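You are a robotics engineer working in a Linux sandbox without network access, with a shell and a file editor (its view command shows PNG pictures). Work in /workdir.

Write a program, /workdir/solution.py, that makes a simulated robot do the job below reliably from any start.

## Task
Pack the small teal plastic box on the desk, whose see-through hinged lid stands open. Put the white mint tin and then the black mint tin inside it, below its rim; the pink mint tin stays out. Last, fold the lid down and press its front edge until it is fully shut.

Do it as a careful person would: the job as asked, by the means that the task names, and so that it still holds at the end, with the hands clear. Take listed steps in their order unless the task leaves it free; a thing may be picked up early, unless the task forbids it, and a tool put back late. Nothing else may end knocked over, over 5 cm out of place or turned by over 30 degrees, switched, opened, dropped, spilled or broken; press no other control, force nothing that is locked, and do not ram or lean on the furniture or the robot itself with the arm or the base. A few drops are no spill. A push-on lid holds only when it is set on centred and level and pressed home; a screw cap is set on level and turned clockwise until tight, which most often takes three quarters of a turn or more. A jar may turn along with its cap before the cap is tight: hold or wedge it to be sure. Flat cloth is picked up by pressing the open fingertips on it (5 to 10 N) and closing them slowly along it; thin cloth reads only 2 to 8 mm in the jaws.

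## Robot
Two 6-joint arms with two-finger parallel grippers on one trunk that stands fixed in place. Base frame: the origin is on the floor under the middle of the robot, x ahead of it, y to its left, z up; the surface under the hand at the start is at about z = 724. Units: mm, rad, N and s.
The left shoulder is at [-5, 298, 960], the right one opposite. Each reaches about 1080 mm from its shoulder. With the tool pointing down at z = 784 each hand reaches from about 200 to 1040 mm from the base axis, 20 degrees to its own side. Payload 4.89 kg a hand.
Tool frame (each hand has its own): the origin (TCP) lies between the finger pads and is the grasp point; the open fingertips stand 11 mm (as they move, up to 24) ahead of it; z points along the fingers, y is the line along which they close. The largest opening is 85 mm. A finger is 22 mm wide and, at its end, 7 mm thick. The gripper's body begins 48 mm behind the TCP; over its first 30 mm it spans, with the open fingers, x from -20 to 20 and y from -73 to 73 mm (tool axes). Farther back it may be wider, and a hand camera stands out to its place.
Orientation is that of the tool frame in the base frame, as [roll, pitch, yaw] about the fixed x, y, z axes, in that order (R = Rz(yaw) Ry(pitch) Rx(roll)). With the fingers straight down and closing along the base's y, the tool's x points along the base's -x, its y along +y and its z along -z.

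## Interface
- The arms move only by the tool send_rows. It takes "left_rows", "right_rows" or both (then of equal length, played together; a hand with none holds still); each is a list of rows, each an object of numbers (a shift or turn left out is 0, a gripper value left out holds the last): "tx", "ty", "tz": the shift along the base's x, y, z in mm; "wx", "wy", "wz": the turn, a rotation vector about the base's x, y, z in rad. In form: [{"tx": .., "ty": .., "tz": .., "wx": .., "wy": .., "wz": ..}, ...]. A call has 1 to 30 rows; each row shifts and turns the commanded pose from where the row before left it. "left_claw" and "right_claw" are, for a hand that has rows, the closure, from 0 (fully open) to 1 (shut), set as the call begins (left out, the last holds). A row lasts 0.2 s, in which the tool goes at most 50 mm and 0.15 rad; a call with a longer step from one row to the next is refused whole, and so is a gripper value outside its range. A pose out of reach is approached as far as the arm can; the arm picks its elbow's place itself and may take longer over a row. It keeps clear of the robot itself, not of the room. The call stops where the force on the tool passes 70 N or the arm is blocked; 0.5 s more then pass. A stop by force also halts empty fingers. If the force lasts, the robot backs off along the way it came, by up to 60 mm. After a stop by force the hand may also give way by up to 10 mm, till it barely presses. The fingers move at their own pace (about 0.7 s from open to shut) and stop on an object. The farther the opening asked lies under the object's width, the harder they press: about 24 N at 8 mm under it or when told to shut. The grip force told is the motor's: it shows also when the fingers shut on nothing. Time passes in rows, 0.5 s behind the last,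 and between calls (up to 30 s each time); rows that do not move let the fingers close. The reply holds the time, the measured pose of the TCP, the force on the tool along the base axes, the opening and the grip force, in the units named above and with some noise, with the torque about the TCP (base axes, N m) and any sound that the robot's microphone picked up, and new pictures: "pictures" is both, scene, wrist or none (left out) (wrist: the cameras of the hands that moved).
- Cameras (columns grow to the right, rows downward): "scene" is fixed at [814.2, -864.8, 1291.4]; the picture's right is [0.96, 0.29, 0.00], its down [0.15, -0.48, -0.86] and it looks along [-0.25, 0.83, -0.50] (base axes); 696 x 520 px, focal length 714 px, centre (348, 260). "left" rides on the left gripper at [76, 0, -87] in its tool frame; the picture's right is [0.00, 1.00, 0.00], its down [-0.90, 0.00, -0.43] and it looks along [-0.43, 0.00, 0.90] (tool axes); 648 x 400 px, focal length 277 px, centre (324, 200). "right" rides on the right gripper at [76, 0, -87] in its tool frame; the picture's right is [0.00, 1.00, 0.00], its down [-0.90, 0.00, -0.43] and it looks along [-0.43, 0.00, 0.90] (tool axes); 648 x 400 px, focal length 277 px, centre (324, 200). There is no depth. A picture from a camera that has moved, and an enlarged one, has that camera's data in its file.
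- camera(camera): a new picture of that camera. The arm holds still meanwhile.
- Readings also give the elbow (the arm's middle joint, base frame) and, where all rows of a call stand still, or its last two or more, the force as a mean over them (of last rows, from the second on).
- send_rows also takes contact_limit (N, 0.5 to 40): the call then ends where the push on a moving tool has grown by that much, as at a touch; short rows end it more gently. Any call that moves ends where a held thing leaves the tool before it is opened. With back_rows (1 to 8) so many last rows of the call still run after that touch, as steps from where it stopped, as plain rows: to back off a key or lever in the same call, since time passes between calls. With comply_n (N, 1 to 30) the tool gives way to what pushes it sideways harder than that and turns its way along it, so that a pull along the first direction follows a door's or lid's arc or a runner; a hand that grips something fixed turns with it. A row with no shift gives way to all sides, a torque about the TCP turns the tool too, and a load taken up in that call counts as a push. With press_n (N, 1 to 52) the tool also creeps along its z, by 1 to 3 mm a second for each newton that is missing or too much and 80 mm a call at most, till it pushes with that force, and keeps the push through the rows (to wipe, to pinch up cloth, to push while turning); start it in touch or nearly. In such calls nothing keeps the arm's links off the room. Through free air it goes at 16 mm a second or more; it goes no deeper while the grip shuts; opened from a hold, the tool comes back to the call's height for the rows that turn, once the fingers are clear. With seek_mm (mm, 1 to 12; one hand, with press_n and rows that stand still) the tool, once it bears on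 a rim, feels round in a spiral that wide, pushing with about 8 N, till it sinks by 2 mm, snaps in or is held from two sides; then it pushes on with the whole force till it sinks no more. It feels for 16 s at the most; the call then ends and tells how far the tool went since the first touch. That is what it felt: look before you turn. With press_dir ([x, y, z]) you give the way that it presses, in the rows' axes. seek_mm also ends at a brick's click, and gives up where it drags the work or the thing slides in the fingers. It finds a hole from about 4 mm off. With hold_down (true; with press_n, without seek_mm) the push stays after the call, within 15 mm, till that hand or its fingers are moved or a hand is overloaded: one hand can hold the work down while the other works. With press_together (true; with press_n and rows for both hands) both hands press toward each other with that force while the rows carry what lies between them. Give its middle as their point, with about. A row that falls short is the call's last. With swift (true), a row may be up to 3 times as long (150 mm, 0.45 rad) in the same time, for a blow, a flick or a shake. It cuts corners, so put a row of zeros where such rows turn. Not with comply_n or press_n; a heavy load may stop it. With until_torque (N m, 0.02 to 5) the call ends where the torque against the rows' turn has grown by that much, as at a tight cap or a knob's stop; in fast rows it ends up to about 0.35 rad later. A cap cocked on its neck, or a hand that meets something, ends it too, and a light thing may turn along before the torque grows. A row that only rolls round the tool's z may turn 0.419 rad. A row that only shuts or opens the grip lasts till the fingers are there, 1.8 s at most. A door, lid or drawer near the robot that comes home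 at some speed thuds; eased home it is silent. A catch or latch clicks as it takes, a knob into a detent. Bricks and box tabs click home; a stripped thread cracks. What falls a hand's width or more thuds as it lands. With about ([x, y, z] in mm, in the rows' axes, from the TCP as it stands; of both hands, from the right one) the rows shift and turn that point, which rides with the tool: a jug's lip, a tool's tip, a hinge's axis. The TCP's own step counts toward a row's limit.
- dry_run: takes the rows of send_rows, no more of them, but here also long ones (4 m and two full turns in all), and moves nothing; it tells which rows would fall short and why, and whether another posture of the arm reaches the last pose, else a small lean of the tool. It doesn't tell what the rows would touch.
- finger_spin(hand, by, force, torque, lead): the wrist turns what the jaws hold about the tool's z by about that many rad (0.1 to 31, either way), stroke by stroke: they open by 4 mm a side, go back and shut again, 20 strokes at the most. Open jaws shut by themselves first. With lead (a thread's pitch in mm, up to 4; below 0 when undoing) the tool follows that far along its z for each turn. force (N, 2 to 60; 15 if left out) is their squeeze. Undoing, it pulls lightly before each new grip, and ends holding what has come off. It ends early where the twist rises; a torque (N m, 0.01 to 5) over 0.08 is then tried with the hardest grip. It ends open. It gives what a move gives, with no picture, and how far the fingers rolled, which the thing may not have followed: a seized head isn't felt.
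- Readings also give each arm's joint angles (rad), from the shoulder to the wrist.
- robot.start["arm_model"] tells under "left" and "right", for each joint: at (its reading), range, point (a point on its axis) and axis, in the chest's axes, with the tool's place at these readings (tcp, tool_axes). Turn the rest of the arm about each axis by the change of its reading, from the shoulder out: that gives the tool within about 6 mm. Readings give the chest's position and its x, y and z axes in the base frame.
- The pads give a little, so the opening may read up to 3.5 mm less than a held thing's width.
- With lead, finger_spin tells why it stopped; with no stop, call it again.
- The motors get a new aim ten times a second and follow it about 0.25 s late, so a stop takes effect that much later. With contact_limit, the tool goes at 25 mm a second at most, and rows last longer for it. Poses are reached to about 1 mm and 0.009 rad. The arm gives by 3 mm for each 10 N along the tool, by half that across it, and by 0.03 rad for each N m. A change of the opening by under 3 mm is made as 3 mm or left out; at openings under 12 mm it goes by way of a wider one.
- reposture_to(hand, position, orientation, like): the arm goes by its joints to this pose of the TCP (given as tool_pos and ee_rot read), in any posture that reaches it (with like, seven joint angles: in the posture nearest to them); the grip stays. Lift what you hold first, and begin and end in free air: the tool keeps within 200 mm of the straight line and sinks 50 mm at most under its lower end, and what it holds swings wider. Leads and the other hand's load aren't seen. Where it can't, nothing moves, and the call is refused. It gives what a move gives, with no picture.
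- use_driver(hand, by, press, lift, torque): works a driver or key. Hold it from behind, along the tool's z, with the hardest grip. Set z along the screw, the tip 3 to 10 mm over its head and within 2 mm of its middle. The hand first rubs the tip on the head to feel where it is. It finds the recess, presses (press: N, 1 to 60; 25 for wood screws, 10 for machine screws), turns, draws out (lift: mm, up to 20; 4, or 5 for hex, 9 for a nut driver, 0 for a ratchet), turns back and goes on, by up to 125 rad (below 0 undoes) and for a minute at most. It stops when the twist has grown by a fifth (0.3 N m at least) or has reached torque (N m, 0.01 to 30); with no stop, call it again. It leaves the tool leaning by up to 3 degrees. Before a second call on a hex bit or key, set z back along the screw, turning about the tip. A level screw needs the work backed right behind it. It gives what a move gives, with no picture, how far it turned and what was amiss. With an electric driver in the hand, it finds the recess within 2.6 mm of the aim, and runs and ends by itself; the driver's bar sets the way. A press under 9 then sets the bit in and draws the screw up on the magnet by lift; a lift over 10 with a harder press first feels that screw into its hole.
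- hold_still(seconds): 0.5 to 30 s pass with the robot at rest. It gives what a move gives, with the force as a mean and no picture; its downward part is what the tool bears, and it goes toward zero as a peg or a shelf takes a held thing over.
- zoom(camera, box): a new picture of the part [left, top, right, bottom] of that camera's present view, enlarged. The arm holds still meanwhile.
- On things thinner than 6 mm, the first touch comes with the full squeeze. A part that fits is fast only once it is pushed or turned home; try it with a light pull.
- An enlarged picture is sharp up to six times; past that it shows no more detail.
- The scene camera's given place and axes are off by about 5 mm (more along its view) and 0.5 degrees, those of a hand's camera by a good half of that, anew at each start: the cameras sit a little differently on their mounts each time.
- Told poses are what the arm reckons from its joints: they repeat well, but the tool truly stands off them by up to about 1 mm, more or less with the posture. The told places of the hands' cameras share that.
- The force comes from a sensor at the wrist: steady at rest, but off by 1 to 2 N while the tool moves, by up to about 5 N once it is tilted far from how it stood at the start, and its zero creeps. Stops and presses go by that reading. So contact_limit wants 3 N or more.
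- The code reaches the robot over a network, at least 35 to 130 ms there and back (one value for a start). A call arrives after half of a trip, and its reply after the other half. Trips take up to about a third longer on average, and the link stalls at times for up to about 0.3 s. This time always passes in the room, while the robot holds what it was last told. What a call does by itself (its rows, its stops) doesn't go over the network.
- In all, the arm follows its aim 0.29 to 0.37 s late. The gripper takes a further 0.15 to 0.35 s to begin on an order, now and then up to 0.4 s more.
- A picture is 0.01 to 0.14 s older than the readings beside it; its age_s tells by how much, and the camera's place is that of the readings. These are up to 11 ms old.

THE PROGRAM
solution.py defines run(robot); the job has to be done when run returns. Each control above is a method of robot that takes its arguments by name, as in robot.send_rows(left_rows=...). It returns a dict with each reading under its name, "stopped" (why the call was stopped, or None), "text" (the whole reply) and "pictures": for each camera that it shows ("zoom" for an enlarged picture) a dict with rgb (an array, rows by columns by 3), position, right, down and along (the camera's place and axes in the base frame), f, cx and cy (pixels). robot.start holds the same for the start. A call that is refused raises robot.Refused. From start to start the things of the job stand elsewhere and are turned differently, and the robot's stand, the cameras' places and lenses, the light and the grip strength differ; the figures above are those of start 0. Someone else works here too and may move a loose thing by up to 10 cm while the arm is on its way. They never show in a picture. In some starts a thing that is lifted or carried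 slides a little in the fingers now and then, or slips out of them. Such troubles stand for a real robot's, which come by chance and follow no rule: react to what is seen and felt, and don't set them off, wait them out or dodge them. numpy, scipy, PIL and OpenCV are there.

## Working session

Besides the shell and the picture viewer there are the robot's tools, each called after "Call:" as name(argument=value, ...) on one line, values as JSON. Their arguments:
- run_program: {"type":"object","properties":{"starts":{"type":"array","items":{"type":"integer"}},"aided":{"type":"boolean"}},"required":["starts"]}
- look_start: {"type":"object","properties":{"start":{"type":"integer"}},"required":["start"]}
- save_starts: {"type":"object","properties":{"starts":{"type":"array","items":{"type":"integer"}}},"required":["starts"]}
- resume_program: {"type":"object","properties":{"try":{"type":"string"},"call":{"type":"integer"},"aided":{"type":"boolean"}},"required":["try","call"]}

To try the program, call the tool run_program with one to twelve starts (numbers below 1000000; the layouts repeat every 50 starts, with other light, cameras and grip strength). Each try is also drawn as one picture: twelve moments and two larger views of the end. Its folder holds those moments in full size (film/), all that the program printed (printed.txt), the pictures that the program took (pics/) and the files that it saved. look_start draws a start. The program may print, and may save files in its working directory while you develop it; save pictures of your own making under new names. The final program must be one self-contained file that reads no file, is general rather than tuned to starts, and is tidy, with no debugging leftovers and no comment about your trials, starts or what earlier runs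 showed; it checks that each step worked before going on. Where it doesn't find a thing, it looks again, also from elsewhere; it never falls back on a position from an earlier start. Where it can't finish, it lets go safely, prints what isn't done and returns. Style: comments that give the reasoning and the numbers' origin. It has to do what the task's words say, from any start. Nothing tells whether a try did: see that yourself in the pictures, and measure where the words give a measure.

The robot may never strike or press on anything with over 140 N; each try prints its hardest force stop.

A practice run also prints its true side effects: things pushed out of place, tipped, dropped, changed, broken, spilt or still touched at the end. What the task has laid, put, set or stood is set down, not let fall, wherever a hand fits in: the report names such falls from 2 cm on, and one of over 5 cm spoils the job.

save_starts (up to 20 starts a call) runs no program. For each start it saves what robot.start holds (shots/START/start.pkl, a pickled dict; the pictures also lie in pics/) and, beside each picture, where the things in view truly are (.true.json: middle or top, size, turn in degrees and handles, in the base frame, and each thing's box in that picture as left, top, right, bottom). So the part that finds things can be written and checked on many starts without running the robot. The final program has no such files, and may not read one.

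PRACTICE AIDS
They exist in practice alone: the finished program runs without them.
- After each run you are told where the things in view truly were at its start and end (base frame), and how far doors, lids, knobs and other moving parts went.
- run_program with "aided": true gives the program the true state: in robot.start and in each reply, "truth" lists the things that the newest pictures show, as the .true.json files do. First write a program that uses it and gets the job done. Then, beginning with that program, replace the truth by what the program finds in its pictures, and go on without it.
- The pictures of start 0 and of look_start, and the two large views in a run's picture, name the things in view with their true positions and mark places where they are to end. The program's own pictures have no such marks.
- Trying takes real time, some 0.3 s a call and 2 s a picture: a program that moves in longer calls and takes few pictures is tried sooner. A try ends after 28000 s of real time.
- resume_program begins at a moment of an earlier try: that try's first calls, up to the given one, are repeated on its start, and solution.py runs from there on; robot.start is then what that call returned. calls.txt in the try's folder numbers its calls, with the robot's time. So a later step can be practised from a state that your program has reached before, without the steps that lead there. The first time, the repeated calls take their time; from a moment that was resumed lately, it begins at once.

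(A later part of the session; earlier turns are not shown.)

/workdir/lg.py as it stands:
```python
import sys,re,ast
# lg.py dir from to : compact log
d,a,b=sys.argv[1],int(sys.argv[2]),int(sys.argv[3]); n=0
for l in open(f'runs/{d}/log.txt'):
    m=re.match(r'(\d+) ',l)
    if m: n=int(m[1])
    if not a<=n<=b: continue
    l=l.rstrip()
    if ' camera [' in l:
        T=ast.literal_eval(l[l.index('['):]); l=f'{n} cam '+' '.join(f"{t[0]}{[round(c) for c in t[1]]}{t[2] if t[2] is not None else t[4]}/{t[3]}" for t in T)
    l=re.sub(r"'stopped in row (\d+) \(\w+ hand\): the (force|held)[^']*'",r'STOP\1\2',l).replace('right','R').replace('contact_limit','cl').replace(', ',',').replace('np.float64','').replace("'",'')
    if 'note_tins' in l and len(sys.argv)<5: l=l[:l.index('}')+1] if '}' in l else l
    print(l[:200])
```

Call:
run_program(starts=[39,5,9,11,15,20,22,24,26,28,30,32], aided=true)

```text
start 39: the program ran to its end; ended at 171 s after 92 calls; force stops 0; side effects: none; picture: runs/015_start39/film.png
truly, at the start (base frame, mm): mint tin middle [828.0, -43.0, 732.0], turned -96.0 degrees; buttons box middle [736.0, -336.0, 745.0], turned -150.0 degrees; mint tin middle [840.0, -141.0, 732.0], turned -29.0 degrees; buttons box lid middle [759.0, -375.0, 808.0], turned to 100.0 degrees (shut 0.0, open 110.0); cup lid middle [710.0, 270.0, 894.0], turned 180.0 degrees; takeaway cup middle [710.0, 270.0, 805.0], turned 180.0 degrees; bottle cap middle [810.0, -450.0, 876.0], turned 180.0 degrees; drinking bottle middle [810.0, -450.0, 806.0], turned 180.0 degrees; small card box middle [820.0, 300.0, 767.0], turned -150.0 degrees; mint tin middle [870.0, 50.0, 732.0], turned -160.0 degrees
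truly, at the end (base frame, mm): mint tin middle [736.0, -334.0, 736.0], turned 119.0 degrees; buttons box middle [737.0, -336.0, 745.0], turned -150.0 degrees; mint tin middle [737.0, -334.0, 750.0], turned -61.0 degrees; buttons box lid middle [735.0, -333.0, 767.0], turned to -0.0 degrees (shut 0.0, open 110.0); bottle cap middle [810.0, -450.0, 876.0], turned 180.0 degrees; drinking bottle middle [810.0, -450.0, 806.0], turned 180.0 degrees; computer mouse middle [980.0, -250.0, 746.0], turned -160.0 degrees; mouse mat middle [990.0, -280.0, 726.0], turned -176.0 degrees; portable speaker volume dial middle [940.0, -518.0, 796.0], turned to 0.0 degrees (shut 0.0, open 180.0); portable speaker middle [980.0, -515.0, 754.0], turned -175.0 degrees; cup lid middle [710.0, 270.0, 894.0], turned 180.0 degrees; portable speaker power button middle [1040.0, -510.0, 786.0], slid to -0.0 (shut 0.0, open 2.0); takeaway cup middle [710.0, 270.0, 805.0], turned 180.0 degrees; laptop lid middle [1036.0, 10.0, 859.0], turned to -0.0 degrees (shut 0.0, open 115.0); mint tin middle [870.0, 50.0, 732.0], turned -160.0 degrees; laptop middle [1037.0, 10.0, 848.0], turned -90.0 degrees
truly, parts that move: buttons box lid turns from 0 (shut) to 110 (open) degrees: 100 at the start, -0 to 100 on the way, -0 at the end; portable speaker volume dial turns from 0 (shut) to 180 (open) degrees: 0 at the start, 0 to 0 on the way, 0 at the end; portable speaker power button slides from 0 (shut) to 2 (open) mm: -0 at the start, -0 to -0 on the way, -0 at the end; hair clip jaw turns from 0 (shut) to 30 (open) degrees: -0 at the start, -0 to -0 on the way, -0 at the end; laptop lid turns from 0 (shut) to 115 (open) degrees: -0 at the start, -0 to -0 on the way, -0 at the end; desk lamp power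 button slides from 0 (shut) to 2 (open) mm: -0 at the start, -0 to -0 on the way, -0 at the end
Trying again: stopped in row 5 (right hand): the held thing left the tool; the commanded pose is now the measured one
Done: both tins are in the box and its lid is shut.

start 5: the program ran to its end; ended at 227 s after 115 calls; force stops 0; side effects: buttons box was pushed out of place; picture: runs/015_start5/film.png
truly, at the start (base frame, mm): mint tin middle [615.0, -42.0, 732.0], turned -7.0 degrees; buttons box middle [648.0, -202.0, 745.0], turned -106.0 degrees; mint tin middle [748.0, -46.0, 732.0], turned -103.0 degrees; buttons box lid middle [691.0, -215.0, 808.0], turned to 100.0 degrees (shut 0.0, open 110.0); bottle cap middle [760.0, -450.0, 876.0], turned 180.0 degrees; cup lid middle [660.0, 270.0, 894.0], turned 180.0 degrees; drinking bottle middle [760.0, -450.0, 806.0], turned 180.0 degrees; takeaway cup middle [660.0, 270.0, 805.0], turned 180.0 degrees; portable speaker volume dial middle [890.0, -518.0, 796.0], turned to 0.0 degrees (shut 0.0, open 180.0); hair clip jaw middle [751.0, -630.0, 732.0], turned to -0.0 degrees (shut 0.0, open 30.0); hair clip middle [750.0, -630.0, 728.0], turned 180.0 degrees; small card box middle [770.0, 300.0, 767.0], turned -150.0 degrees; portable speaker middle [930.0, -515.0, 754.0], turned -175.0 degrees; computer mouse middle [930.0, -250.0, 746.0], turned -160.0 degrees; portable speaker power button middle [990.0, -510.0, 786.0], slid to -0.0 (shut 0.0, open 2.0); mint tin middle [820.0, 50.0, 732.0], turned -160.0 degrees
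truly, at the end (base frame, mm): mint tin middle [614.0, -347.0, 736.0], turned -18.0 degrees; buttons box middle [617.0, -350.0, 745.0], turned -108.0 degrees; mint tin middle [614.0, -349.0, 750.0], turned -18.0 degrees; buttons box lid middle [613.0, -349.0, 767.0], turned to -0.0 degrees (shut 0.0, open 110.0); bottle cap middle [760.0, -450.0, 876.0], turned 180.0 degrees; drinking bottle middle [760.0, -450.0, 806.0], turned 180.0 degrees; cup lid middle [660.0, 270.0, 894.0], turned 180.0 degrees; takeaway cup middle [660.0, 270.0, 805.0], turned 180.0 degrees; hair clip jaw middle [751.0, -630.0, 732.0], turned to -0.0 degrees (shut 0.0, open 30.0); hair clip middle [750.0, -630.0, 728.0], turned 180.0 degrees; computer mouse middle [930.0, -250.0, 746.0], turned -160.0 degrees; mouse mat middle [940.0, -280.0, 726.0], turned -176.0 degrees; portable speaker middle [930.0, -515.0, 754.0], turned -175.0 degrees
truly, parts that move: buttons box lid turns from 0 (shut) to 110 (open) degrees: 100 at the start, -0 to 100 on the way, -0 at the end; portable speaker volume dial turns from 0 (shut) to 180 (open) degrees: 0 at the start, 0 to 0 on the way, 0 at the end; hair clip jaw turns from 0 (shut) to 30 (open) degrees: -0 at the start, -0 to -0 on the way, -0 at the end; portable speaker power button slides from 0 (shut) to 2 (open) mm: -0 at the start, -0 to -0 on the way, -0 at the end; laptop lid turns from 0 (shut) to 115 (open) degrees: -0 at the start, -0 to -0 on the way, -0 at the end; desk lamp power button slides from 0 (shut) to 2 (open) mm: -0 at the start, -0 to -0 on the way, -0 at the end
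Trying again: stopped in row 7 (right hand): the held thing left the tool; the commanded pose is now the measured one
Done: both tins are in the box and its lid is shut.

start 9: the program ran to its end; ended at 180 s after 90 calls; force stops 0; side effects: none; picture: runs/015_start9/film.png
truly, at the start (base frame, mm): mint tin middle [626.0, 78.0, 732.0], turned 25.0 degrees; buttons box middle [709.0, -235.0, 745.0], turned 175.0 degrees; mint tin middle [671.0, -30.0, 732.0], turned -89.0 degrees; buttons box lid middle [705.0, -280.0, 808.0], turned to 100.0 degrees (shut 0.0, open 110.0); cup lid middle [660.0, 220.0, 894.0], turned 180.0 degrees; takeaway cup middle [660.0, 220.0, 805.0], turned 180.0 degrees; bottle cap middle [760.0, -500.0, 876.0], turned 180.0 degrees; drinking bottle middle [760.0, -500.0, 806.0], turned 180.0 degrees; small card box middle [770.0, 250.0, 767.0], turned -150.0 degrees; mint tin middle [820.0, 0.0, 732.0], turned -160.0 degrees
truly, at the end (base frame, mm): mint tin middle [709.0, -232.0, 736.0], turned -94.0 degrees; buttons box middle [709.0, -235.0, 745.0], turned 175.0 degrees; mint tin middle [710.0, -232.0, 750.0], turned -94.0 degrees; buttons box lid middle [709.0, -231.0, 767.0], turned to -0.0 degrees (shut 0.0, open 110.0); computer mouse middle [930.0, -300.0, 746.0], turned -160.0 degrees; mint tin middle [820.0, 0.0, 732.0], turned -160.0 degrees; drinking bottle middle [760.0, -500.0, 806.0], turned 180.0 degrees; laptop lid middle [985.0, -40.0, 859.0], turned to -0.0 degrees (shut 0.0, open 115.0); mouse mat middle [940.0, -330.0, 726.0], turned -176.0 degrees; laptop middle [987.0, -40.0, 848.0], turned -90.0 degrees; laptop stand middle [979.0, -40.0, 789.0], turned -90.0 degrees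; cup lid middle [660.0, 220.0, 894.0], turned 180.0 degrees; takeaway cup middle [660.0, 220.0, 805.0], turned 180.0 degrees
truly, parts that move: buttons box lid turns from 0 (shut) to 110 (open) degrees: 100 at the start, -0 to 100 on the way, -0 at the end; portable speaker power button slides from 0 (shut) to 2 (open) mm: -0 at the start, -0 to -0 on the way, -0 at the end; laptop lid turns from 0 (shut) to 115 (open) degrees: -0 at the start, -0 to -0 on the way, -0 at the end; hair clip jaw turns from 0 (shut) to 30 (open) degrees: -0 at the start, -0 to -0 on the way, -0 at the end; portable speaker volume dial turns from 0 (shut) to 180 (open) degrees: 0 at the start, 0 to 0 on the way, 0 at the end; desk lamp power button slides from 0 (shut) to 2 (open) mm: -0 at the start, -0 to -0 on the way, -0 at the end
Trying again: the white tin lies elsewhere than thought
Done: both tins are in the box and its lid is shut.

start 11: the program ran to its end; ended at 160 s after 76 calls; force stops 0; side effects: none; picture: runs/015_start11/film.png
truly, at the start (base frame, mm): mint tin middle [720.0, 90.0, 732.0], turned -102.0 degrees; buttons box middle [737.0, -200.0, 745.0], turned 88.0 degrees; mint tin middle [620.0, 14.0, 732.0], turned 158.0 degrees; buttons box lid middle [692.0, -199.0, 808.0], turned to 100.0 degrees (shut 0.0, open 110.0); cup lid middle [660.0, 270.0, 894.0], turned 180.0 degrees; takeaway cup middle [660.0, 270.0, 805.0], turned 180.0 degrees; bottle cap middle [760.0, -450.0, 876.0], turned 180.0 degrees; small card box middle [770.0, 300.0, 767.0], turned -150.0 degrees; drinking bottle middle [760.0, -450.0, 806.0], turned 180.0 degrees; mint tin middle [820.0, 50.0, 732.0], turned -160.0 degrees
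truly, at the end (base frame, mm): mint tin middle [740.0, -199.0, 736.0], turned -2.0 degrees; buttons box middle [737.0, -200.0, 745.0], turned 88.0 degrees; mint tin middle [740.0, -200.0, 750.0], turned 179.0 degrees; buttons box lid middle [741.0, -200.0, 767.0], turned to -0.0 degrees (shut 0.0, open 110.0); bottle cap middle [760.0, -450.0, 876.0], turned 180.0 degrees; computer mouse middle [930.0, -250.0, 746.0], turned -160.0 degrees; drinking bottle middle [760.0, -450.0, 806.0], turned 180.0 degrees; mouse mat middle [940.0, -280.0, 726.0], turned -176.0 degrees; laptop lid middle [986.0, 10.0, 859.0], turned to -0.0 degrees (shut 0.0, open 115.0); laptop middle [987.0, 10.0, 848.0], turned -90.0 degrees; laptop stand middle [979.0, 10.0, 789.0], turned -90.0 degrees; cup lid middle [660.0, 270.0, 894.0], turned 180.0 degrees; mint tin middle [820.0, 50.0, 732.0], turned -160.0 degrees; takeaway cup middle [660.0, 270.0, 805.0], turned 180.0 degrees; portable speaker middle [930.0, -515.0, 754.0], turned -175.0 degrees
truly, parts that move: buttons box lid turns from 0 (shut) to 110 (open) degrees: 100 at the start, -0 to 100 on the way, -0 at the end; portable speaker power button slides from 0 (shut) to 2 (open) mm: -0 at the start, -0 to -0 on the way, -0 at the end; hair clip jaw turns from 0 (shut) to 30 (open) degrees: -0 at the start, -0 to -0 on the way, -0 at the end; laptop lid turns from 0 (shut) to 115 (open) degrees: -0 at the start, -0 to -0 on the way, -0 at the end; desk lamp power button slides from 0 (shut) to 2 (open) mm: -0 at the start, -0 to -0 on the way, -0 at the end; portable speaker volume dial turns from 0 (shut) to 180 (open) degrees: 0 at the start, 0 to 0 on the way, 0 at the end
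Done: both tins are in the box and its lid is shut.

start 15: the program ran to its end; ended at 148 s after 75 calls; force stops 0; side effects: none; picture: runs/015_start15/film.png
truly, at the start (base frame, mm): mint tin middle [739.0, 31.0, 732.0], turned 164.0 degrees; buttons box middle [696.0, -241.0, 745.0], turned -62.0 degrees; mint tin middle [816.0, -168.0, 732.0], turned 153.0 degrees; buttons box lid middle [736.0, -220.0, 808.0], turned to 100.0 degrees (shut 0.0, open 110.0); cup lid middle [710.0, 220.0, 894.0], turned 180.0 degrees; takeaway cup middle [710.0, 220.0, 805.0], turned 180.0 degrees; bottle cap middle [810.0, -500.0, 876.0], turned 180.0 degrees; drinking bottle middle [810.0, -500.0, 806.0], turned 180.0 degrees; small card box middle [820.0, 250.0, 767.0], turned -150.0 degrees; mint tin middle [870.0, 0.0, 732.0], turned -160.0 degrees
truly, at the end (base frame, mm): mint tin middle [692.0, -243.0, 736.0], turned -153.0 degrees; buttons box middle [696.0, -241.0, 745.0], turned -62.0 degrees; mint tin middle [693.0, -243.0, 750.0], turned -152.0 degrees; buttons box lid middle [693.0, -243.0, 767.0], turned to -0.0 degrees (shut 0.0, open 110.0); bottle cap middle [810.0, -500.0, 876.0], turned 180.0 degrees; drinking bottle middle [810.0, -500.0, 806.0], turned 180.0 degrees; computer mouse middle [980.0, -300.0, 746.0], turned -160.0 degrees; mint tin middle [870.0, 0.0, 732.0], turned -160.0 degrees; mouse mat middle [990.0, -330.0, 726.0], turned -176.0 degrees; cup lid middle [710.0, 220.0, 894.0], turned 180.0 degrees; laptop lid middle [1036.0, -40.0, 859.0], turned to -0.0 degrees (shut 0.0, open 115.0); laptop middle [1037.0, -40.0, 848.0], turned -90.0 degrees; laptop stand middle [1029.0, -40.0, 789.0], turned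 -90.0 degrees; portable speaker volume dial middle [940.0, -568.0, 796.0], turned to 0.0 degrees (shut 0.0, open 180.0); takeaway cup middle [710.0, 220.0, 805.0], turned 180.0 degrees
truly, parts that move: buttons box lid turns from 0 (shut) to 110 (open) degrees: 100 at the start, -0 to 100 on the way, -0 at the end; portable speaker volume dial turns from 0 (shut) to 180 (open) degrees: 0 at the start, 0 to 0 on the way, 0 at the end; portable speaker power button slides from 0 (shut) to 2 (open) mm: -0 at the start, -0 to -0 on the way, -0 at the end; laptop lid turns from 0 (shut) to 115 (open) degrees: -0 at the start, -0 to -0 on the way, -0 at the end; hair clip jaw turns from 0 (shut) to 30 (open) degrees: -0 at the start, -0 to -0 on the way, -0 at the end; desk lamp head turns from 0 (shut) to 60 (open) degrees: 48 at the start, 48 to 48 on the way, 48 at the end; desk lamp power button slides from 0 (shut) to 2 (open) mm: -0 at the start, -0 to -0 on the way, -0 at the end
Done: both tins are in the box and its lid is shut.

start 20: the program ran to its end; ended at 184 s after 92 calls; force stops 0; side effects: none; picture: runs/015_start20/film.png
truly, at the start (base frame, mm): mint tin middle [715.0, 120.0, 732.0], turned -95.0 degrees; buttons box middle [786.0, -317.0, 745.0], turned 90.0 degrees; mint tin middle [773.0, -195.0, 732.0], turned 96.0 degrees; buttons box lid middle [741.0, -317.0, 808.0], turned to 100.0 degrees (shut 0.0, open 110.0); cup lid middle [660.0, 270.0, 894.0], turned 180.0 degrees; bottle cap middle [760.0, -450.0, 876.0], turned 180.0 degrees; takeaway cup middle [660.0, 270.0, 805.0], turned 180.0 degrees; drinking bottle middle [760.0, -450.0, 806.0], turned 180.0 degrees; small card box middle [770.0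, 300.0, 767.0], turned -150.0 degrees; hair clip jaw middle [751.0, -630.0, 732.0], turned to -0.0 degrees (shut 0.0, open 30.0); hair clip middle [750.0, -630.0, 728.0], turned 180.0 degrees; mint tin middle [820.0, 50.0, 732.0], turned -160.0 degrees; portable speaker volume dial middle [890.0, -518.0, 796.0], turned to 0.0 degrees (shut 0.0, open 180.0)
truly, at the end (base frame, mm): mint tin middle [790.0, -317.0, 736.0], turned -176.0 degrees; buttons box middle [786.0, -317.0, 745.0], turned 90.0 degrees; mint tin middle [790.0, -316.0, 750.0], turned 4.0 degrees; buttons box lid middle [790.0, -317.0, 767.0], turned to -0.0 degrees (shut 0.0, open 110.0); bottle cap middle [760.0, -450.0, 876.0], turned 180.0 degrees; drinking bottle middle [760.0, -450.0, 806.0], turned 180.0 degrees; computer mouse middle [930.0, -250.0, 746.0], turned -160.0 degrees; mouse mat middle [940.0, -280.0, 726.0], turned -176.0 degrees; portable speaker volume dial middle [890.0, -518.0, 796.0], turned to 0.0 degrees (shut 0.0, open 180.0); portable speaker middle [930.0, -515.0, 754.0], turned -175.0 degrees; cup lid middle [660.0, 270.0, 894.0], turned 180.0 degrees; laptop lid middle [986.0, 10.0, 859.0], turned to -0.0 degrees (shut 0.0, open 115.0); hair clip jaw middle [751.0, -630.0, 732.0], turned to -0.0 degrees (shut 0.0, open 30.0); laptop middle [987.0, 10.0, 848.0], turned -90.0 degrees; takeaway cup middle [660.0, 270.0, 805.0], turned 180.0 degrees; hair clip middle [750.0, -630.0, 728.0], turned 180.0 degrees
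truly, parts that move: buttons box lid turns from 0 (shut) to 110 (open) degrees: 100 at the start, -0 to 100 on the way, -0 at the end; hair clip jaw turns from 0 (shut) to 30 (open) degrees: -0 at the start, -0 to -0 on the way, -0 at the end; portable speaker volume dial turns from 0 (shut) to 180 (open) degrees: 0 at the start, 0 to 0 on the way, 0 at the end; portable speaker power button slides from 0 (shut) to 2 (open) mm: -0 at the start, -0 to -0 on the way, -0 at the end; laptop lid turns from 0 (shut) to 115 (open) degrees: -0 at the start, -0 to -0 on the way, -0 at the end; desk lamp power button slides from 0 (shut) to 2 (open) mm: -0 at the start, -0 to -0 on the way, -0 at the end
Trying again: the white tin isn't seen where it lay
Done: both tins are in the box and its lid is shut.

start 22: the program ran to its end; ended at 162 s after 77 calls; force stops 0; side effects: none; picture: runs/015_start22/film.png
truly, at the start (base frame, mm): mint tin middle [692.0, 101.0, 732.0], turned 125.0 degrees; buttons box middle [656.0, -205.0, 745.0], turned 88.0 degrees; mint tin middle [738.0, -240.0, 732.0], turned -177.0 degrees; buttons box lid middle [611.0, -204.0, 808.0], turned to 100.0 degrees (shut 0.0, open 110.0); bottle cap middle [760.0, -450.0, 876.0], turned 180.0 degrees; cup lid middle [660.0, 270.0, 894.0], turned 180.0 degrees; drinking bottle middle [760.0, -450.0, 806.0], turned 180.0 degrees; takeaway cup middle [660.0, 270.0, 805.0], turned 180.0 degrees; small card box middle [770.0, 300.0, 767.0], turned -150.0 degrees; mint tin middle [820.0, 50.0, 732.0], turned -160.0 degrees; hair clip jaw middle [751.0, -630.0, 732.0], turned to -0.0 degrees (shut 0.0, open 30.0); hair clip middle [750.0, -630.0, 728.0], turned 180.0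 degrees; computer mouse middle [930.0, -250.0, 746.0], turned -160.0 degrees; portable speaker middle [930.0, -515.0, 754.0], turned -175.0 degrees; desk lamp head middle [949.0, 285.0, 1045.0], turned to 48.0 degrees (shut 0.0, open 60.0); mouse mat middle [940.0, -280.0, 726.0], turned -176.0 degrees
truly, at the end (base frame, mm): mint tin middle [659.0, -205.0, 736.0], turned 179.0 degrees; buttons box middle [656.0, -205.0, 745.0], turned 88.0 degrees; mint tin middle [660.0, -205.0, 750.0], turned -1.0 degrees; buttons box lid middle [660.0, -205.0, 767.0], turned to -0.0 degrees (shut 0.0, open 110.0); bottle cap middle [760.0, -450.0, 876.0], turned 180.0 degrees; drinking bottle middle [760.0, -450.0, 806.0], turned 180.0 degrees; computer mouse middle [930.0, -250.0, 746.0], turned -160.0 degrees; cup lid middle [660.0, 270.0, 894.0], turned 180.0 degrees; mouse mat middle [940.0, -280.0, 726.0], turned -176.0 degrees; mint tin middle [820.0, 50.0, 732.0], turned -160.0 degrees; laptop lid middle [986.0, 10.0, 859.0], turned to -0.0 degrees (shut 0.0, open 115.0); takeaway cup middle [660.0, 270.0, 805.0], turned 180.0 degrees; laptop middle [987.0, 10.0, 848.0], turned -90.0 degrees; laptop stand middle [979.0, 10.0, 789.0], turned -90.0 degrees; portable speaker middle [930.0, -515.0, 754.0], turned -175.0 degrees
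truly, parts that move: buttons box lid turns from 0 (shut) to 110 (open) degrees: 100 at the start, -0 to 100 on the way, -0 at the end; hair clip jaw turns from 0 (shut) to 30 (open) degrees: -0 at the start, -0 to -0 on the way, -0 at the end; desk lamp head turns from 0 (shut) to 60 (open) degrees: 48 at the start, 48 to 48 on the way, 48 at the end; portable speaker power button slides from 0 (shut) to 2 (open) mm: -0 at the start, -0 to -0 on the way, -0 at the end; laptop lid turns from 0 (shut) to 115 (open) degrees: -0 at the start, -0 to -0 on the way, -0 at the end; desk lamp power button slides from 0 (shut) to 2 (open) mm: -0 at the start, -0 to -0 on the way, -0 at the end; portable speaker volume dial turns from 0 (shut) to 180 (open) degrees: 0 at the start, 0 to 0 on the way, 0 at the end
Done: both tins are in the box and its lid is shut.

start 24: the program ran to its end; ended at 206 s after 107 calls; force stops 0; side effects: none; picture: runs/015_start24/film.png
truly, at the start (base frame, mm): mint tin middle [655.0, 126.0, 732.0], turned -127.0 degrees; buttons box middle [734.0, -254.0, 745.0], turned 145.0 degrees; mint tin middle [675.0, -52.0, 732.0], turned -163.0 degrees; buttons box lid middle [708.0, -291.0, 808.0], turned to 100.0 degrees (shut 0.0, open 110.0); bottle cap middle [760.0, -450.0, 876.0], turned 180.0 degrees; cup lid middle [660.0, 270.0, 894.0], turned 180.0 degrees; drinking bottle middle [760.0, -450.0, 806.0], turned 180.0 degrees; takeaway cup middle [660.0, 270.0, 805.0], turned 180.0 degrees; portable speaker volume dial middle [890.0, -519.0, 796.0], turned to 0.0 degrees (shut 0.0, open 180.0); hair clip jaw middle [750.0, -630.0, 732.0], turned to -0.0 degrees (shut 0.0, open 30.0); small card box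 middle [770.0, 300.0, 767.0], turned -150.0 degrees; mint tin middle [820.0, 50.0, 732.0], turned -160.0 degrees; desk lamp head middle [950.0, 285.0, 1045.0], turned to 48.0 degrees (shut 0.0, open 60.0); portable speaker middle [930.0, -515.0, 754.0], turned -175.0 degrees
truly, at the end (base frame, mm): mint tin middle [737.0, -251.0, 736.0], turned -125.0 degrees; buttons box middle [734.0, -254.0, 745.0], turned 145.0 degrees; mint tin middle [736.0, -252.0, 750.0], turned 54.0 degrees; buttons box lid middle [737.0, -251.0, 767.0], turned to -0.0 degrees (shut 0.0, open 110.0); bottle cap middle [760.0, -450.0, 876.0], turned 180.0 degrees; drinking bottle middle [760.0, -450.0, 806.0], turned 180.0 degrees; computer mouse middle [930.0, -250.0, 746.0], turned -160.0 degrees; mouse mat middle [940.0, -280.0, 726.0], turned -176.0 degrees; cup lid middle [660.0, 270.0, 894.0], turned 180.0 degrees; portable speaker volume dial middle [890.0, -519.0, 796.0], turned to 0.0 degrees (shut 0.0, open 180.0); laptop lid middle [986.0, 10.0, 859.0], turned to -0.0 degrees (shut 0.0, open 115.0); laptop middle [987.0, 10.0, 848.0], turned -90.0 degrees; laptop stand middle [979.0, 10.0, 789.0], turned -90.0 degrees; mint tin middle [820.0, 50.0, 732.0], turned -160.0 degrees; portable speaker middle [930.0, -515.0, 754.0], turned -175.0 degrees; takeaway cup middle [660.0, 270.0, 805.0], turned 180.0 degrees
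truly, parts that move: buttons box lid turns from 0 (shut) to 110 (open) degrees: 100 at the start, -0 to 100 on the way, -0 at the end; portable speaker volume dial turns from 0 (shut) to 180 (open) degrees: 0 at the start, 0 to 0 on the way, 0 at the end; hair clip jaw turns from 0 (shut) to 30 (open) degrees: -0 at the start, -0 to -0 on the way, -0 at the end; desk lamp head turns from 0 (shut) to 60 (open) degrees: 48 at the start, 48 to 48 on the way, 48 at the end; portable speaker power button slides from 0 (shut) to 2 (open) mm: -0 at the start, -0 to -0 on the way, -0 at the end; laptop lid turns from 0 (shut) to 115 (open) degrees: -0 at the start, -0 to -0 on the way, -0 at the end; desk lamp power button slides from 0 (shut) to 2 (open) mm: -0 at the start, -0 to -0 on the way, -0 at the end
Trying again: stopped in row 7 (right hand): the held thing left the tool; the commanded pose is now the measured one
Trying again: the hand met something on its way down to the black tin
Done: both tins are in the box and its lid is shut.

start 26: the program ran to its end; ended at 193 s after 93 calls; force stops 0; side effects: none; picture: runs/015_start26/film.png
truly, at the start (base frame, mm): mint tin middle [784.0, -74.0, 732.0], turned 87.0 degrees; buttons box middle [667.0, -265.0, 745.0], turned 21.0 degrees; mint tin middle [650.0, 23.0, 732.0], turned -14.0 degrees; buttons box lid middle [651.0, -223.0, 808.0], turned to 100.0 degrees (shut 0.0, open 110.0); cup lid middle [660.0, 270.0, 894.0], turned 180.0 degrees; takeaway cup middle [660.0, 270.0, 805.0], turned 180.0 degrees; mint tin middle [820.0, 50.0, 732.0], turned -160.0 degrees; bottle cap middle [760.0, -450.0, 876.0], turned 180.0 degrees; small card box middle [770.0, 300.0,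 767.0], turned -150.0 degrees; laptop lid middle [986.0, 10.0, 859.0], turned to -0.0 degrees (shut 0.0, open 115.0); drinking bottle middle [760.0, -450.0, 806.0], turned 180.0 degrees; laptop middle [987.0, 10.0, 848.0], turned -90.0 degrees; laptop stand middle [979.0, 10.0, 789.0], turned -90.0 degrees; desk lamp head middle [949.0, 285.0, 1045.0], turned to 48.0 degrees (shut 0.0, open 60.0)
truly, at the end (base frame, mm): mint tin middle [668.0, -268.0, 736.0], turned -70.0 degrees; buttons box middle [667.0, -265.0, 745.0], turned 21.0 degrees; mint tin middle [668.0, -269.0, 750.0], turned -70.0 degrees; buttons box lid middle [668.0, -269.0, 767.0], turned to -0.0 degrees (shut 0.0, open 110.0); bottle cap middle [760.0, -450.0, 876.0], turned 180.0 degrees; drinking bottle middle [760.0, -450.0, 806.0], turned 180.0 degrees; computer mouse middle [930.0, -250.0, 746.0], turned -160.0 degrees; cup lid middle [660.0, 270.0, 894.0], turned 180.0 degrees; mouse mat middle [940.0, -280.0, 726.0], turned -176.0 degrees; takeaway cup middle [660.0, 270.0, 805.0], turned 180.0 degrees; portable speaker middle [930.0, -515.0, 754.0], turned -175.0 degrees; mint tin middle [820.0, 50.0, 732.0], turned -160.0 degrees; laptop lid middle [986.0, 10.0, 859.0], turned to -0.0 degrees (shut 0.0, open 115.0); laptop middle [987.0, 10.0, 848.0], turned -90.0 degrees; laptop stand middle [979.0, 10.0, 789.0], turned -90.0 degrees
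truly, parts that move: buttons box lid turns from 0 (shut) to 110 (open) degrees: 100 at the start, -0 to 100 on the way, -0 at the end; laptop lid turns from 0 (shut) to 115 (open) degrees: -0 at the start, -0 to -0 on the way, -0 at the end; desk lamp head turns from 0 (shut) to 60 (open) degrees: 48 at the start, 48 to 48 on the way, 48 at the end; portable speaker power button slides from 0 (shut) to 2 (open) mm: -0 at the start, -0 to -0 on the way, -0 at the end; hair clip jaw turns from 0 (shut) to 30 (open) degrees: -0 at the start, -0 to -0 on the way, -0 at the end; portable speaker volume dial turns from 0 (shut) to 180 (open) degrees: 0 at the start, 0 to 0 on the way, 0 at the end
Trying again: the white tin isn't seen where it lay
Done: both tins are in the box and its lid is shut.

start 28: the program ran to its end; ended at 203 s after 94 calls; force stops 0; side effects: none; picture: runs/015_start28/film.png
truly, at the start (base frame, mm): mint tin middle [737.0, 25.0, 732.0], turned -162.0 degrees; buttons box middle [752.0, -351.0, 745.0], turned 66.0 degrees; mint tin middle [671.0, -99.0, 732.0], turned 101.0 degrees; buttons box lid middle [711.0, -333.0, 808.0], turned to 100.0 degrees (shut 0.0, open 110.0); cup lid middle [660.0, 220.0, 894.0], turned 180.0 degrees; takeaway cup middle [660.0, 220.0, 805.0], turned 180.0 degrees; bottle cap middle [760.0, -500.0, 876.0], turned 180.0 degrees; drinking bottle middle [760.0, -500.0, 806.0], turned 180.0 degrees; small card box middle [770.0, 250.0, 767.0], turned -150.0 degrees; mint tin middle [820.0, 0.0, 732.0], turned -160.0 degrees; desk lamp head middle [949.0, 235.0, 1045.0], turned to 48.0 degrees (shut 0.0, open 60.0)
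truly, at the end (base frame, mm): mint tin middle [755.0, -353.0, 736.0], turned -23.0 degrees; buttons box middle [752.0, -351.0, 745.0], turned 66.0 degrees; mint tin middle [755.0, -352.0, 750.0], turned -24.0 degrees; buttons box lid middle [756.0, -353.0, 767.0], turned to -0.0 degrees (shut 0.0, open 110.0); bottle cap middle [760.0, -500.0, 876.0], turned 180.0 degrees; drinking bottle middle [760.0, -500.0, 806.0], turned 180.0 degrees; computer mouse middle [930.0, -300.0, 746.0], turned -160.0 degrees; mouse mat middle [940.0, -330.0, 726.0], turned -176.0 degrees; portable speaker middle [930.0, -565.0, 754.0], turned -175.0 degrees; portable speaker power button middle [990.0, -560.0, 786.0], slid to -0.0 (shut 0.0, open 2.0); cup lid middle [660.0, 220.0, 894.0], turned 180.0 degrees; laptop lid middle [986.0, -40.0, 859.0], turned to -0.0 degrees (shut 0.0, open 115.0); laptop middle [987.0, -40.0, 848.0], turned -90.0 degrees; laptop stand middle [979.0, -40.0, 789.0], turned -90.0 degrees; takeaway cup middle [660.0, 220.0, 805.0], turned 180.0 degrees; mint tin middle [820.0, 0.0, 732.0], turned -160.0 degrees
truly, parts that move: buttons box lid turns from 0 (shut) to 110 (open) degrees: 100 at the start, 0 to 100 on the way, -0 at the end; desk lamp head turns from 0 (shut) to 60 (open) degrees: 48 at the start, 48 to 48 on the way, 48 at the end; portable speaker volume dial turns from 0 (shut) to 180 (open) degrees: 0 at the start, 0 to 0 on the way, 0 at the end; portable speaker power button slides from 0 (shut) to 2 (open) mm: -0 at the start, -0 to -0 on the way, -0 at the end; laptop lid turns from 0 (shut) to 115 (open) degrees: -0 at the start, -0 to -0 on the way, -0 at the end; hair clip jaw turns from 0 (shut) to 30 (open) degrees: -0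 at the start, -0 to -0 on the way, -0 at the end; desk lamp power button slides from 0 (shut) to 2 (open) mm: -0 at the start, -0 to -0 on the way, -0 at the end
Trying again: the black tin lies elsewhere than thought
Done: both tins are in the box and its lid is shut.

start 30: the program ran to its end; ended at 159 s after 76 calls; force stops 0; side effects: none; picture: runs/015_start30/film.png
truly, at the start (base frame, mm): mint tin middle [653.0, 124.0, 732.0], turned -166.0 degrees; buttons box middle [696.0, -270.0, 745.0], turned 93.0 degrees; mint tin middle [716.0, -29.0, 732.0], turned 168.0 degrees; buttons box lid middle [651.0, -273.0, 808.0], turned to 100.0 degrees (shut 0.0, open 110.0); bottle cap middle [760.0, -400.0, 876.0], turned 180.0 degrees; drinking bottle middle [760.0, -400.0, 806.0], turned 180.0 degrees; cup lid middle [660.0, 320.0, 894.0], turned 180.0 degrees; takeaway cup middle [660.0, 320.0, 805.0], turned 180.0 degrees; hair clip jaw middle [751.0, -580.0, 732.0], turned to -0.0 degrees (shut 0.0, open 30.0); portable speaker volume dial middle [890.0, -468.0, 796.0], turned to 0.0 degrees (shut 0.0, open 180.0); hair clip middle [750.0, -580.0, 728.0], turned 180.0 degrees; portable speaker middle [930.0, -465.0, 754.0], turned -175.0 degrees; small card box middle [770.0, 350.0, 767.0], turned -150.0 degrees; portable speaker power button middle [990.0, -460.0, 786.0], slid to -0.0 (shut 0.0, open 2.0); mint tin middle [820.0, 100.0, 732.0], turned -160.0 degrees
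truly, at the end (base frame, mm): mint tin middle [701.0, -269.0, 736.0], turned 8.0 degrees; buttons box middle [696.0, -270.0, 745.0], turned 93.0 degrees; mint tin middle [700.0, -269.0, 750.0], turned 7.0 degrees; buttons box lid middle [700.0, -269.0, 767.0], turned to -0.0 degrees (shut 0.0, open 110.0); bottle cap middle [760.0, -400.0, 876.0], turned 180.0 degrees; drinking bottle middle [760.0, -400.0, 806.0], turned 180.0 degrees; computer mouse middle [930.0, -200.0, 746.0], turned -160.0 degrees; portable speaker volume dial middle [890.0, -468.0, 796.0], turned to 0.0 degrees (shut 0.0, open 180.0); cup lid middle [660.0, 320.0, 894.0], turned 180.0 degrees; mouse mat middle [940.0, -230.0, 726.0], turned -176.0 degrees; portable speaker middle [930.0, -465.0, 754.0], turned -175.0 degrees; takeaway cup middle [660.0, 320.0, 805.0], turned 180.0 degrees; portable speaker power button middle [990.0, -460.0, 786.0], slid to -0.0 (shut 0.0, open 2.0); laptop lid middle [986.0, 60.0, 859.0], turned to -0.0 degrees (shut 0.0, open 115.0); laptop middle [987.0, 60.0, 848.0], turned -90.0 degrees; mint tin middle [820.0, 100.0, 732.0], turned -160.0 degrees
truly, parts that move: buttons box lid turns from 0 (shut) to 110 (open) degrees: 100 at the start, -0 to 100 on the way, -0 at the end; hair clip jaw turns from 0 (shut) to 30 (open) degrees: -0 at the start, -0 to -0 on the way, -0 at the end; portable speaker volume dial turns from 0 (shut) to 180 (open) degrees: 0 at the start, 0 to 0 on the way, 0 at the end; portable speaker power button slides from 0 (shut) to 2 (open) mm: -0 at the start, -0 to -0 on the way, -0 at the end; laptop lid turns from 0 (shut) to 115 (open) degrees: -0 at the start, -0 to -0 on the way, -0 at the end; desk lamp power button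 slides from 0 (shut) to 2 (open) mm: -0 at the start, -0 to -0 on the way, -0 at the end
Done: both tins are in the box and its lid is shut.

start 32: the program ran to its end; ended at 145 s after 74 calls; force stops 0; side effects: none; picture: runs/015_start32/film.png
truly, at the start (base frame, mm): mint tin middle [708.0, -11.0, 732.0], turned -109.0 degrees; buttons box middle [761.0, -196.0, 745.0], turned -159.0 degrees; mint tin middle [634.0, -233.0, 732.0], turned -143.0 degrees; buttons box lid middle [777.0, -238.0, 808.0], turned to 100.0 degrees (shut 0.0, open 110.0); cup lid middle [660.0, 270.0, 894.0], turned 180.0 degrees; bottle cap middle [760.0, -450.0, 876.0], turned 180.0 degrees; takeaway cup middle [660.0, 270.0, 805.0], turned 180.0 degrees; drinking bottle middle [760.0, -450.0, 806.0], turned 180.0 degrees; small card box middle [770.0, 300.0, 767.0], turned -150.0 degrees; mint tin middle [820.0, 50.0, 732.0], turned -160.0 degrees; portable speaker volume dial middle [890.0, -519.0, 796.0], turned to 0.0 degrees (shut 0.0, open 180.0); hair clip jaw middle [750.0, -630.0, 732.0], turned to -0.0 degrees (shut 0.0, open 30.0); hair clip middle [750.0, -630.0, 728.0], turned 180.0 degrees; desk lamp head middle [950.0, 285.0, 1045.0], turned to 48.0 degrees (shut 0.0, open 60.0); portable speaker middle [930.0, -515.0, 754.0], turned -175.0 degrees
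truly, at the end (base frame, mm): mint tin middle [760.0, -194.0, 736.0], turned -69.0 degrees; buttons box middle [761.0, -196.0, 745.0], turned -159.0 degrees; mint tin middle [760.0, -194.0, 750.0], turned -70.0 degrees; buttons box lid middle [759.0, -192.0, 767.0], turned to -0.0 degrees (shut 0.0, open 110.0); computer mouse middle [930.0, -250.0, 746.0], turned -160.0 degrees; bottle cap middle [760.0, -450.0, 876.0], turned 180.0 degrees; mouse mat middle [940.0, -280.0, 726.0], turned -176.0 degrees; laptop lid middle [986.0, 10.0, 859.0], turned to -0.0 degrees (shut 0.0, open 115.0); drinking bottle middle [760.0, -450.0, 806.0], turned 180.0 degrees; laptop middle [987.0, 10.0, 848.0], turned -90.0 degrees; mint tin middle [820.0, 50.0, 732.0], turned -160.0 degrees; laptop stand middle [979.0, 10.0, 789.0], turned -90.0 degrees; cup lid middle [660.0, 270.0, 894.0], turned 180.0 degrees; takeaway cup middle [660.0, 270.0, 805.0], turned 180.0 degrees; portable speaker middle [930.0, -515.0, 754.0], turned -175.0 degrees
truly, parts that move: buttons box lid turns from 0 (shut) to 110 (open) degrees: 100 at the start, -0 to 100 on the way, -0 at the end; portable speaker volume dial turns from 0 (shut) to 180 (open) degrees: 0 at the start, 0 to 0 on the way, 0 at the end; hair clip jaw turns from 0 (shut) to 30 (open) degrees: -0 at the start, -0 to -0 on the way, -0 at the end; desk lamp head turns from 0 (shut) to 60 (open) degrees: 48 at the start, 48 to 48 on the way, 48 at the end; portable speaker power button slides from 0 (shut) to 2 (open) mm: -0 at the start, -0 to -0 on the way, -0 at the end; laptop lid turns from 0 (shut) to 115 (open) degrees: -0 at the start, -0 to -0 on the way, -0 at the end; desk lamp power button slides from 0 (shut) to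 2 (open) mm: -0 at the start, -0 to -0 on the way, -0 at the end
Done: both tins are in the box and its lid is shut.
```

```bash
cd /workdir && python3 lg.py 015_start5 18 75 | cut -c1-190
```

```text
18 cam tin[615,-42,732]-7.0/0 box[648,-202,745]-106.0/0 tin[748,-46,732]-103.0/0 lid[691,-215,808]100.0/None tin[820,50,732]-160.0/0
19 R 4 {R_claw: 0.0} t 40.0 [681.5,-212.1,949.0] [3.14,-0.002,2.848] F [0.9,0.4,-0.3] w 85.2 0.1 j6 0.408
20 cam tin[615,-42,732]-7.0/0 box[648,-202,745]-106.0/0 tin[748,-46,732]-103.0/0 lid[691,-215,808]100.0/None tin[820,50,732]-160.0/0
  == follow_box ([648.1,-201.5,163.4],[1.0,127.0,0.0])
21 cam tin[615,-42,732]-7.0/0 box[648,-202,745]-106.0/0 tin[748,-46,732]-103.0/0 lid[691,-215,808]100.0/None tin[820,50,732]-160.0/0
  == survey (box,[648.1,-201.5,163.4],lid,[-77,79],((1.0),np.int64(127),(0.0)),{R: ([-0.6,0.9,-0.3],[-0.33,0.13,-0.2]),left: ([-0.2,-1.4,2.8],[0.49,-0.11,0.11]),scene: ([-1.5,0.4,-2.2],[-0.1
  == choose (white,(R,1.57,0.0,11.0,0.1))
22 R 9 {R_claw: 0.05} t 44.0 [615.2,-41.5,825.0] [-3.14,0.107,3.032] F [0.8,-0.4,-0.3] w 81.2 0.0 j6 0.525
23 cam tin[615,-42,732]-7.0/0 box[648,-202,745]-106.0/0 tin[748,-46,732]-103.0/0 lid[691,-215,808]100.0/None tin[820,50,732]-160.0/0
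  == note_tins ({white,black}
  == confirm ok
24 R 1 {} t 45.5 [614.5,-42.0,804.7] [-3.14,0.107,3.032] F [1.3,0.1,0.6] w 81.2 0.0 j6 0.524
25 R 19 {cl: 4.0} t 50.1 [614.7,-41.8,738.4] [3.141,0.107,3.032] F [1.4,-0.8,1.4] w 81.2 0.7 j6 0.524 [STOP19force]
26 R 1 {} t 51.1 [614.6,-41.6,743.5] [-3.14,0.107,3.032] F [0.6,-0.6,-0.2] w 81.2 0.1 j6 0.524
27 cam tin[615,-42,732]-7.0/0 box[648,-202,745]-106.0/0 tin[748,-46,732]-103.0/0 lid[691,-215,808]100.0/None tin[820,50,732]-160.0/0
  == check_box (np.int64(0),np.int64(0))
28 cam tin[615,-42,732]-7.0/0 box[648,-202,745]-106.0/0 tin[748,-46,732]-103.0/0 lid[691,-215,808]100.0/None tin[820,50,732]-160.0/0
  == note_tins ({white}
  == confirm ok
29 R 3 {R_claw: 0.32} t 53.6 [614.7,-41.7,743.7] [3.136,0.101,3.032] F [0.4,-0.1,-0.3] w 70.0 23.8 j6 0.522
30 R 13 {} t 57.2 [645.2,-201.0,794.5] [-3.137,0.101,2.85] F [1.1,-0.2,-0.2] w 70.0 23.7 j6 0.45
31 cam tin[645,-201,783]-17.0/1 box[648,-202,745]-106.0/0 tin[748,-46,732]-103.0/0 lid[691,-215,808]100.0/None tin[820,50,732]-160.0/0
  == follow_box ([648.8,-202.5,163.3],[0.44,98.0,0.0])
  == slide_in_grip [-4.5,5.3,0.6,0.7]
32 R 1 {} t 58.4 [645.0,-201.0,794.3] [3.14,0.107,2.848] F [1.2,-0.4,-0.9] w 70.0 24.2 j6 0.45
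33 R 14 {cl: 4.0} t 62.0 [644.9,-201.2,747.8] [3.138,0.107,2.848] F [1.9,-0.3,0.5] w 70.0 23.5 j6 0.449 [STOP14force]
34 R 3 {R_claw: 0.13} t 64.4 [644.9,-201.2,747.9] [3.14,0.107,2.848] F [1.0,-0.8,-0.1] w 74.8 0.0 j6 0.449
35 R 5 {} t 66.2 [644.6,-201.4,794.1] [3.14,0.107,2.848] F [0.6,-0.3,-0.9] w 74.8 0.0 j6 0.449
36 R 4 {} t 67.9 [644.6,-201.2,949.0] [-3.14,0.107,2.85] F [0.7,-0.3,-0.3] w 74.8 0.0 j6 0.45
37 R 10 {R_claw: 0.0} t 70.8 [714.3,-227.2,949.5] [3.141,0.002,1.572] F [0.4,-0.7,-0.7] w 85.2 0.0 j6 1.658
38 cam tin[645,-201,736]-17.0/0 box[648,-202,745]-106.0/0 tin[748,-46,732]-103.0/0 lid[691,-215,808]100.0/None tin[820,50,732]-160.0/0
39 R 4 {R_claw: 0.0} t 72.5 [575.5,-227.2,949.5] [3.14,0.002,1.571] F [1.2,-1.1,-0.4] w 85.2 0.1 j6 1.682
40 cam tin[645,-201,736]-17.0/0 box[648,-202,745]-106.0/0 tin[748,-46,732]-103.0/0 lid[691,-215,808]100.0/None tin[820,50,732]-160.0/0
41 R 25 {R_claw: 0.0} t 78.5 [575.2,-175.4,949.5] [-3.136,-0.005,-1.569] F [1.2,-0.4,-0.5] w 85.2 0.1 j6 -1.365
42 cam tin[645,-201,736]-17.0/0 box[648,-202,745]-106.0/0 tin[748,-46,732]-103.0/0 lid[691,-215,808]100.0/None tin[820,50,732]-160.0/0
43 R 4 {R_claw: 0.0} t 80.2 [715.4,-174.7,949.1] [3.138,0.002,-1.569] F [1.2,-0.9,-0.4] w 85.2 0.1 j6 -1.407
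44 cam tin[645,-201,736]-17.0/0 box[648,-202,745]-106.0/0 tin[748,-46,732]-103.0/0 lid[691,-215,808]100.0/None tin[820,50,732]-160.0/0
  == follow_box ([648.7,-202.3,163.2],[0.85,418.0,0.05])
  == note_tins ({pink,black}
  == examine (white,True,False,([645.0,-201.6,735.6],[4.0,0.0],3,[0.82,0.82,0.84,0.82]))
  == choose (black,(R,1.57,0.0,11.0,0.1))
45 R 30 {R_claw: 0.05} t 89.3 [749.1,-44.5,825.1] [-3.14,0.101,1.351] F [0.8,-0.3,0.6] w 81.2 0.0 j6 2.147
46 cam tin[645,-201,736]-17.0/0 box[648,-202,745]-106.0/0 tin[748,-46,732]-103.0/0 lid[691,-215,808]100.0/None tin[820,50,732]-160.0/0
  == note_tins ({black}
  == confirm ok
47 R 1 {} t 90.8 [748.4,-45.2,804.2] [3.14,0.106,1.344] F [0.2,0.3,0.0] w 81.2 0.0 j6 2.155
48 R 19 {cl: 4.0} t 95.4 [748.3,-45.2,738.2] [-3.141,0.106,1.344] F [2.0,-0.3,0.8] w 81.2 0.2 j6 2.155 [STOP19force]
49 R 1 {} t 96.4 [748.6,-45.1,743.4] [3.14,0.106,1.344] F [1.6,0.5,0.6] w 81.2 0.1 j6 2.155
50 cam tin[645,-201,736]-17.0/0 box[648,-202,745]-106.0/0 tin[748,-46,732]-103.0/0 lid[691,-215,808]100.0/None tin[820,50,732]-160.0/0
  == check_box (np.int64(0),np.int64(0))
51 cam tin[645,-201,736]-17.0/0 box[648,-202,745]-106.0/0 tin[748,-46,732]-103.0/0 lid[691,-215,808]100.0/None tin[820,50,732]-160.0/0
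  == note_tins ({black}
  == confirm ok
52 R 3 {R_claw: 0.32} t 99.1 [748.7,-45.2,743.6] [-3.141,0.106,1.344] F [1.4,0.3,0.7] w 70.0 24.4 j6 2.155
53 R 23 {} t 104.8 [644.8,-201.0,794.4] [-3.138,0.106,2.847] F [1.4,0.6,-1.1] w 70.0 23.5 j6 0.456
54 cam tin[626,-288,736]-17.0/0 box[629,-290,745]-107.0/0 tin[645,-201,772]-17.0/3 lid[672,-304,808]100.0/None tin[820,50,732]-160.0/0
  == follow_box ([629.7,-289.8,161.9],[0.36,112.0,0.0])
  == slide_in_grip [-2.9,13.4,-0.2,0.95]
55 R 7 {} t 107.1 [625.4,-287.8,794.7] [-3.141,0.107,2.83] F [1.5,0.0,-0.6] w 58.4 0.1 j6 0.323 [STOP7held]
56 R 4 {} t 108.7 [625.1,-288.1,949.3] [-3.138,0.106,2.827] F [0.6,-0.4,-1.4] w 58.4 0.2 j6 0.325
57 R 10 {R_claw: 0.0} t 111.5 [695.8,-313.7,949.3] [3.142,0.0,1.569] F [0.8,0.4,0.3] w 85.2 0.0 j6 1.527
58 cam tin[614,-348,736]-18.0/0 box[616,-350,745]-108.0/0 tin[632,-259,732]-22.0/0 lid[659,-364,808]100.0/None tin[820,50,732]-160.0/0
59 R 4 {R_claw: 0.0} t 113.2 [555.5,-313.3,949.6] [3.138,0.002,1.571] F [1.0,-1.2,-0.4] w 85.2 0.0 j6 1.515
60 cam tin[614,-348,736]-18.0/0 box[616,-350,745]-108.0/0 tin[632,-259,732]-22.0/0 lid[659,-364,808]100.0/None
61 R 25 {R_claw: 0.0} t 119.2 [554.9,-261.3,949.6] [3.142,0.0,-1.573] F [0.9,-0.2,-0.4] w 85.2 0.0 j6 -1.52
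62 cam tin[614,-348,736]-18.0/0 box[616,-350,745]-108.0/0 tin[632,-259,732]-22.0/0 lid[659,-364,808]100.0/None
63 R 4 {R_claw: 0.0} t 120.9 [696.0,-261.4,948.6] [3.138,0.0,-1.573] F [0.8,-0.8,-0.3] w 85.2 0.1 j6 -1.531
64 cam tin[614,-348,736]-18.0/0 box[616,-350,745]-108.0/0 tin[632,-259,732]-22.0/0 lid[659,-364,808]100.0/None tin[820,50,732]-160.0/0
  == follow_box ([616.3,-349.1,161.8],[0.56,355.0,0.0])
  == note_tins ({pink,black}
  == examine (black,False,False,([632.5,-258.6,731.1],[13.0,-91.0],0,[0.95,0.95,0.96,0.96]))
  == choose (black,None)
  == choose (black,(R,0.0,0.0,11.0,0.26))
  == free_place [750.0,-218.0,60.0]
65 R 30 {R_claw: 0.28} t 130.5 [631.6,-259.0,887.0] [-3.138,0.262,1.199] F [1.1,0.3,-0.2] w 61.2 0.1 j6 2.098
66 R 2 {R_claw: 0.28} t 131.7 [631.6,-258.9,824.4] [-3.136,0.262,1.201] F [1.6,0.7,-0.3] w 61.2 0.0 j6 2.098
67 cam tin[614,-348,736]-18.0/0 box[616,-350,745]-108.0/0 tin[632,-259,732]-22.0/0 lid[659,-364,808]100.0/None tin[820,50,732]-160.0/0
  == note_tins ({black}
  == confirm ok
68 R 1 {} t 133.5 [632.0,-259.0,805.1] [-3.138,0.262,1.19] F [1.8,0.7,0.1] w 61.2 0.0 j6 2.105
69 R 17 {cl: 4.0} t 137.5 [631.9,-258.9,745.8] [-3.138,0.26,1.19] F [0.3,0.9,1.5] w 61.2 0.1 j6 2.105 [STOP17force]
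70 R 1 {} t 138.6 [632.0,-258.9,750.8] [-3.138,0.26,1.192] F [1.3,0.4,-0.5] w 61.2 0.1 j6 2.105
71 cam tin[614,-348,736]-18.0/0 box[616,-350,745]-108.0/0 tin[632,-259,732]-22.0/0 lid[659,-364,808]100.0/None tin[820,50,732]-160.0/0
  == check_box (np.int64(0),np.int64(0))
72 cam tin[614,-348,736]-18.0/0 box[616,-350,745]-108.0/0 tin[632,-259,732]-22.0/0 lid[659,-364,808]100.0/None tin[820,50,732]-160.0/0
  == note_tins ({black}
  == confirm ok
73 R 3 {R_claw: 0.55} t 141.2 [632.0,-258.8,751.0] [3.138,0.267,1.188] F [1.3,0.1,0.2] w 50.0 23.6 j6 2.11
74 R 10 {} t 144.2 [749.2,-217.8,775.6] [3.138,0.257,1.045] F [0.8,0.4,-1.2] w 50.0 23.6 j6 2.276
75 R 9 {cl: 4.0} t 146.7 [749.7,-217.5,751.1] [3.14,0.258,1.045] F [0.9,0.5,0.5] w 50.0 23.6 j6 2.278 [STOP9force]
```

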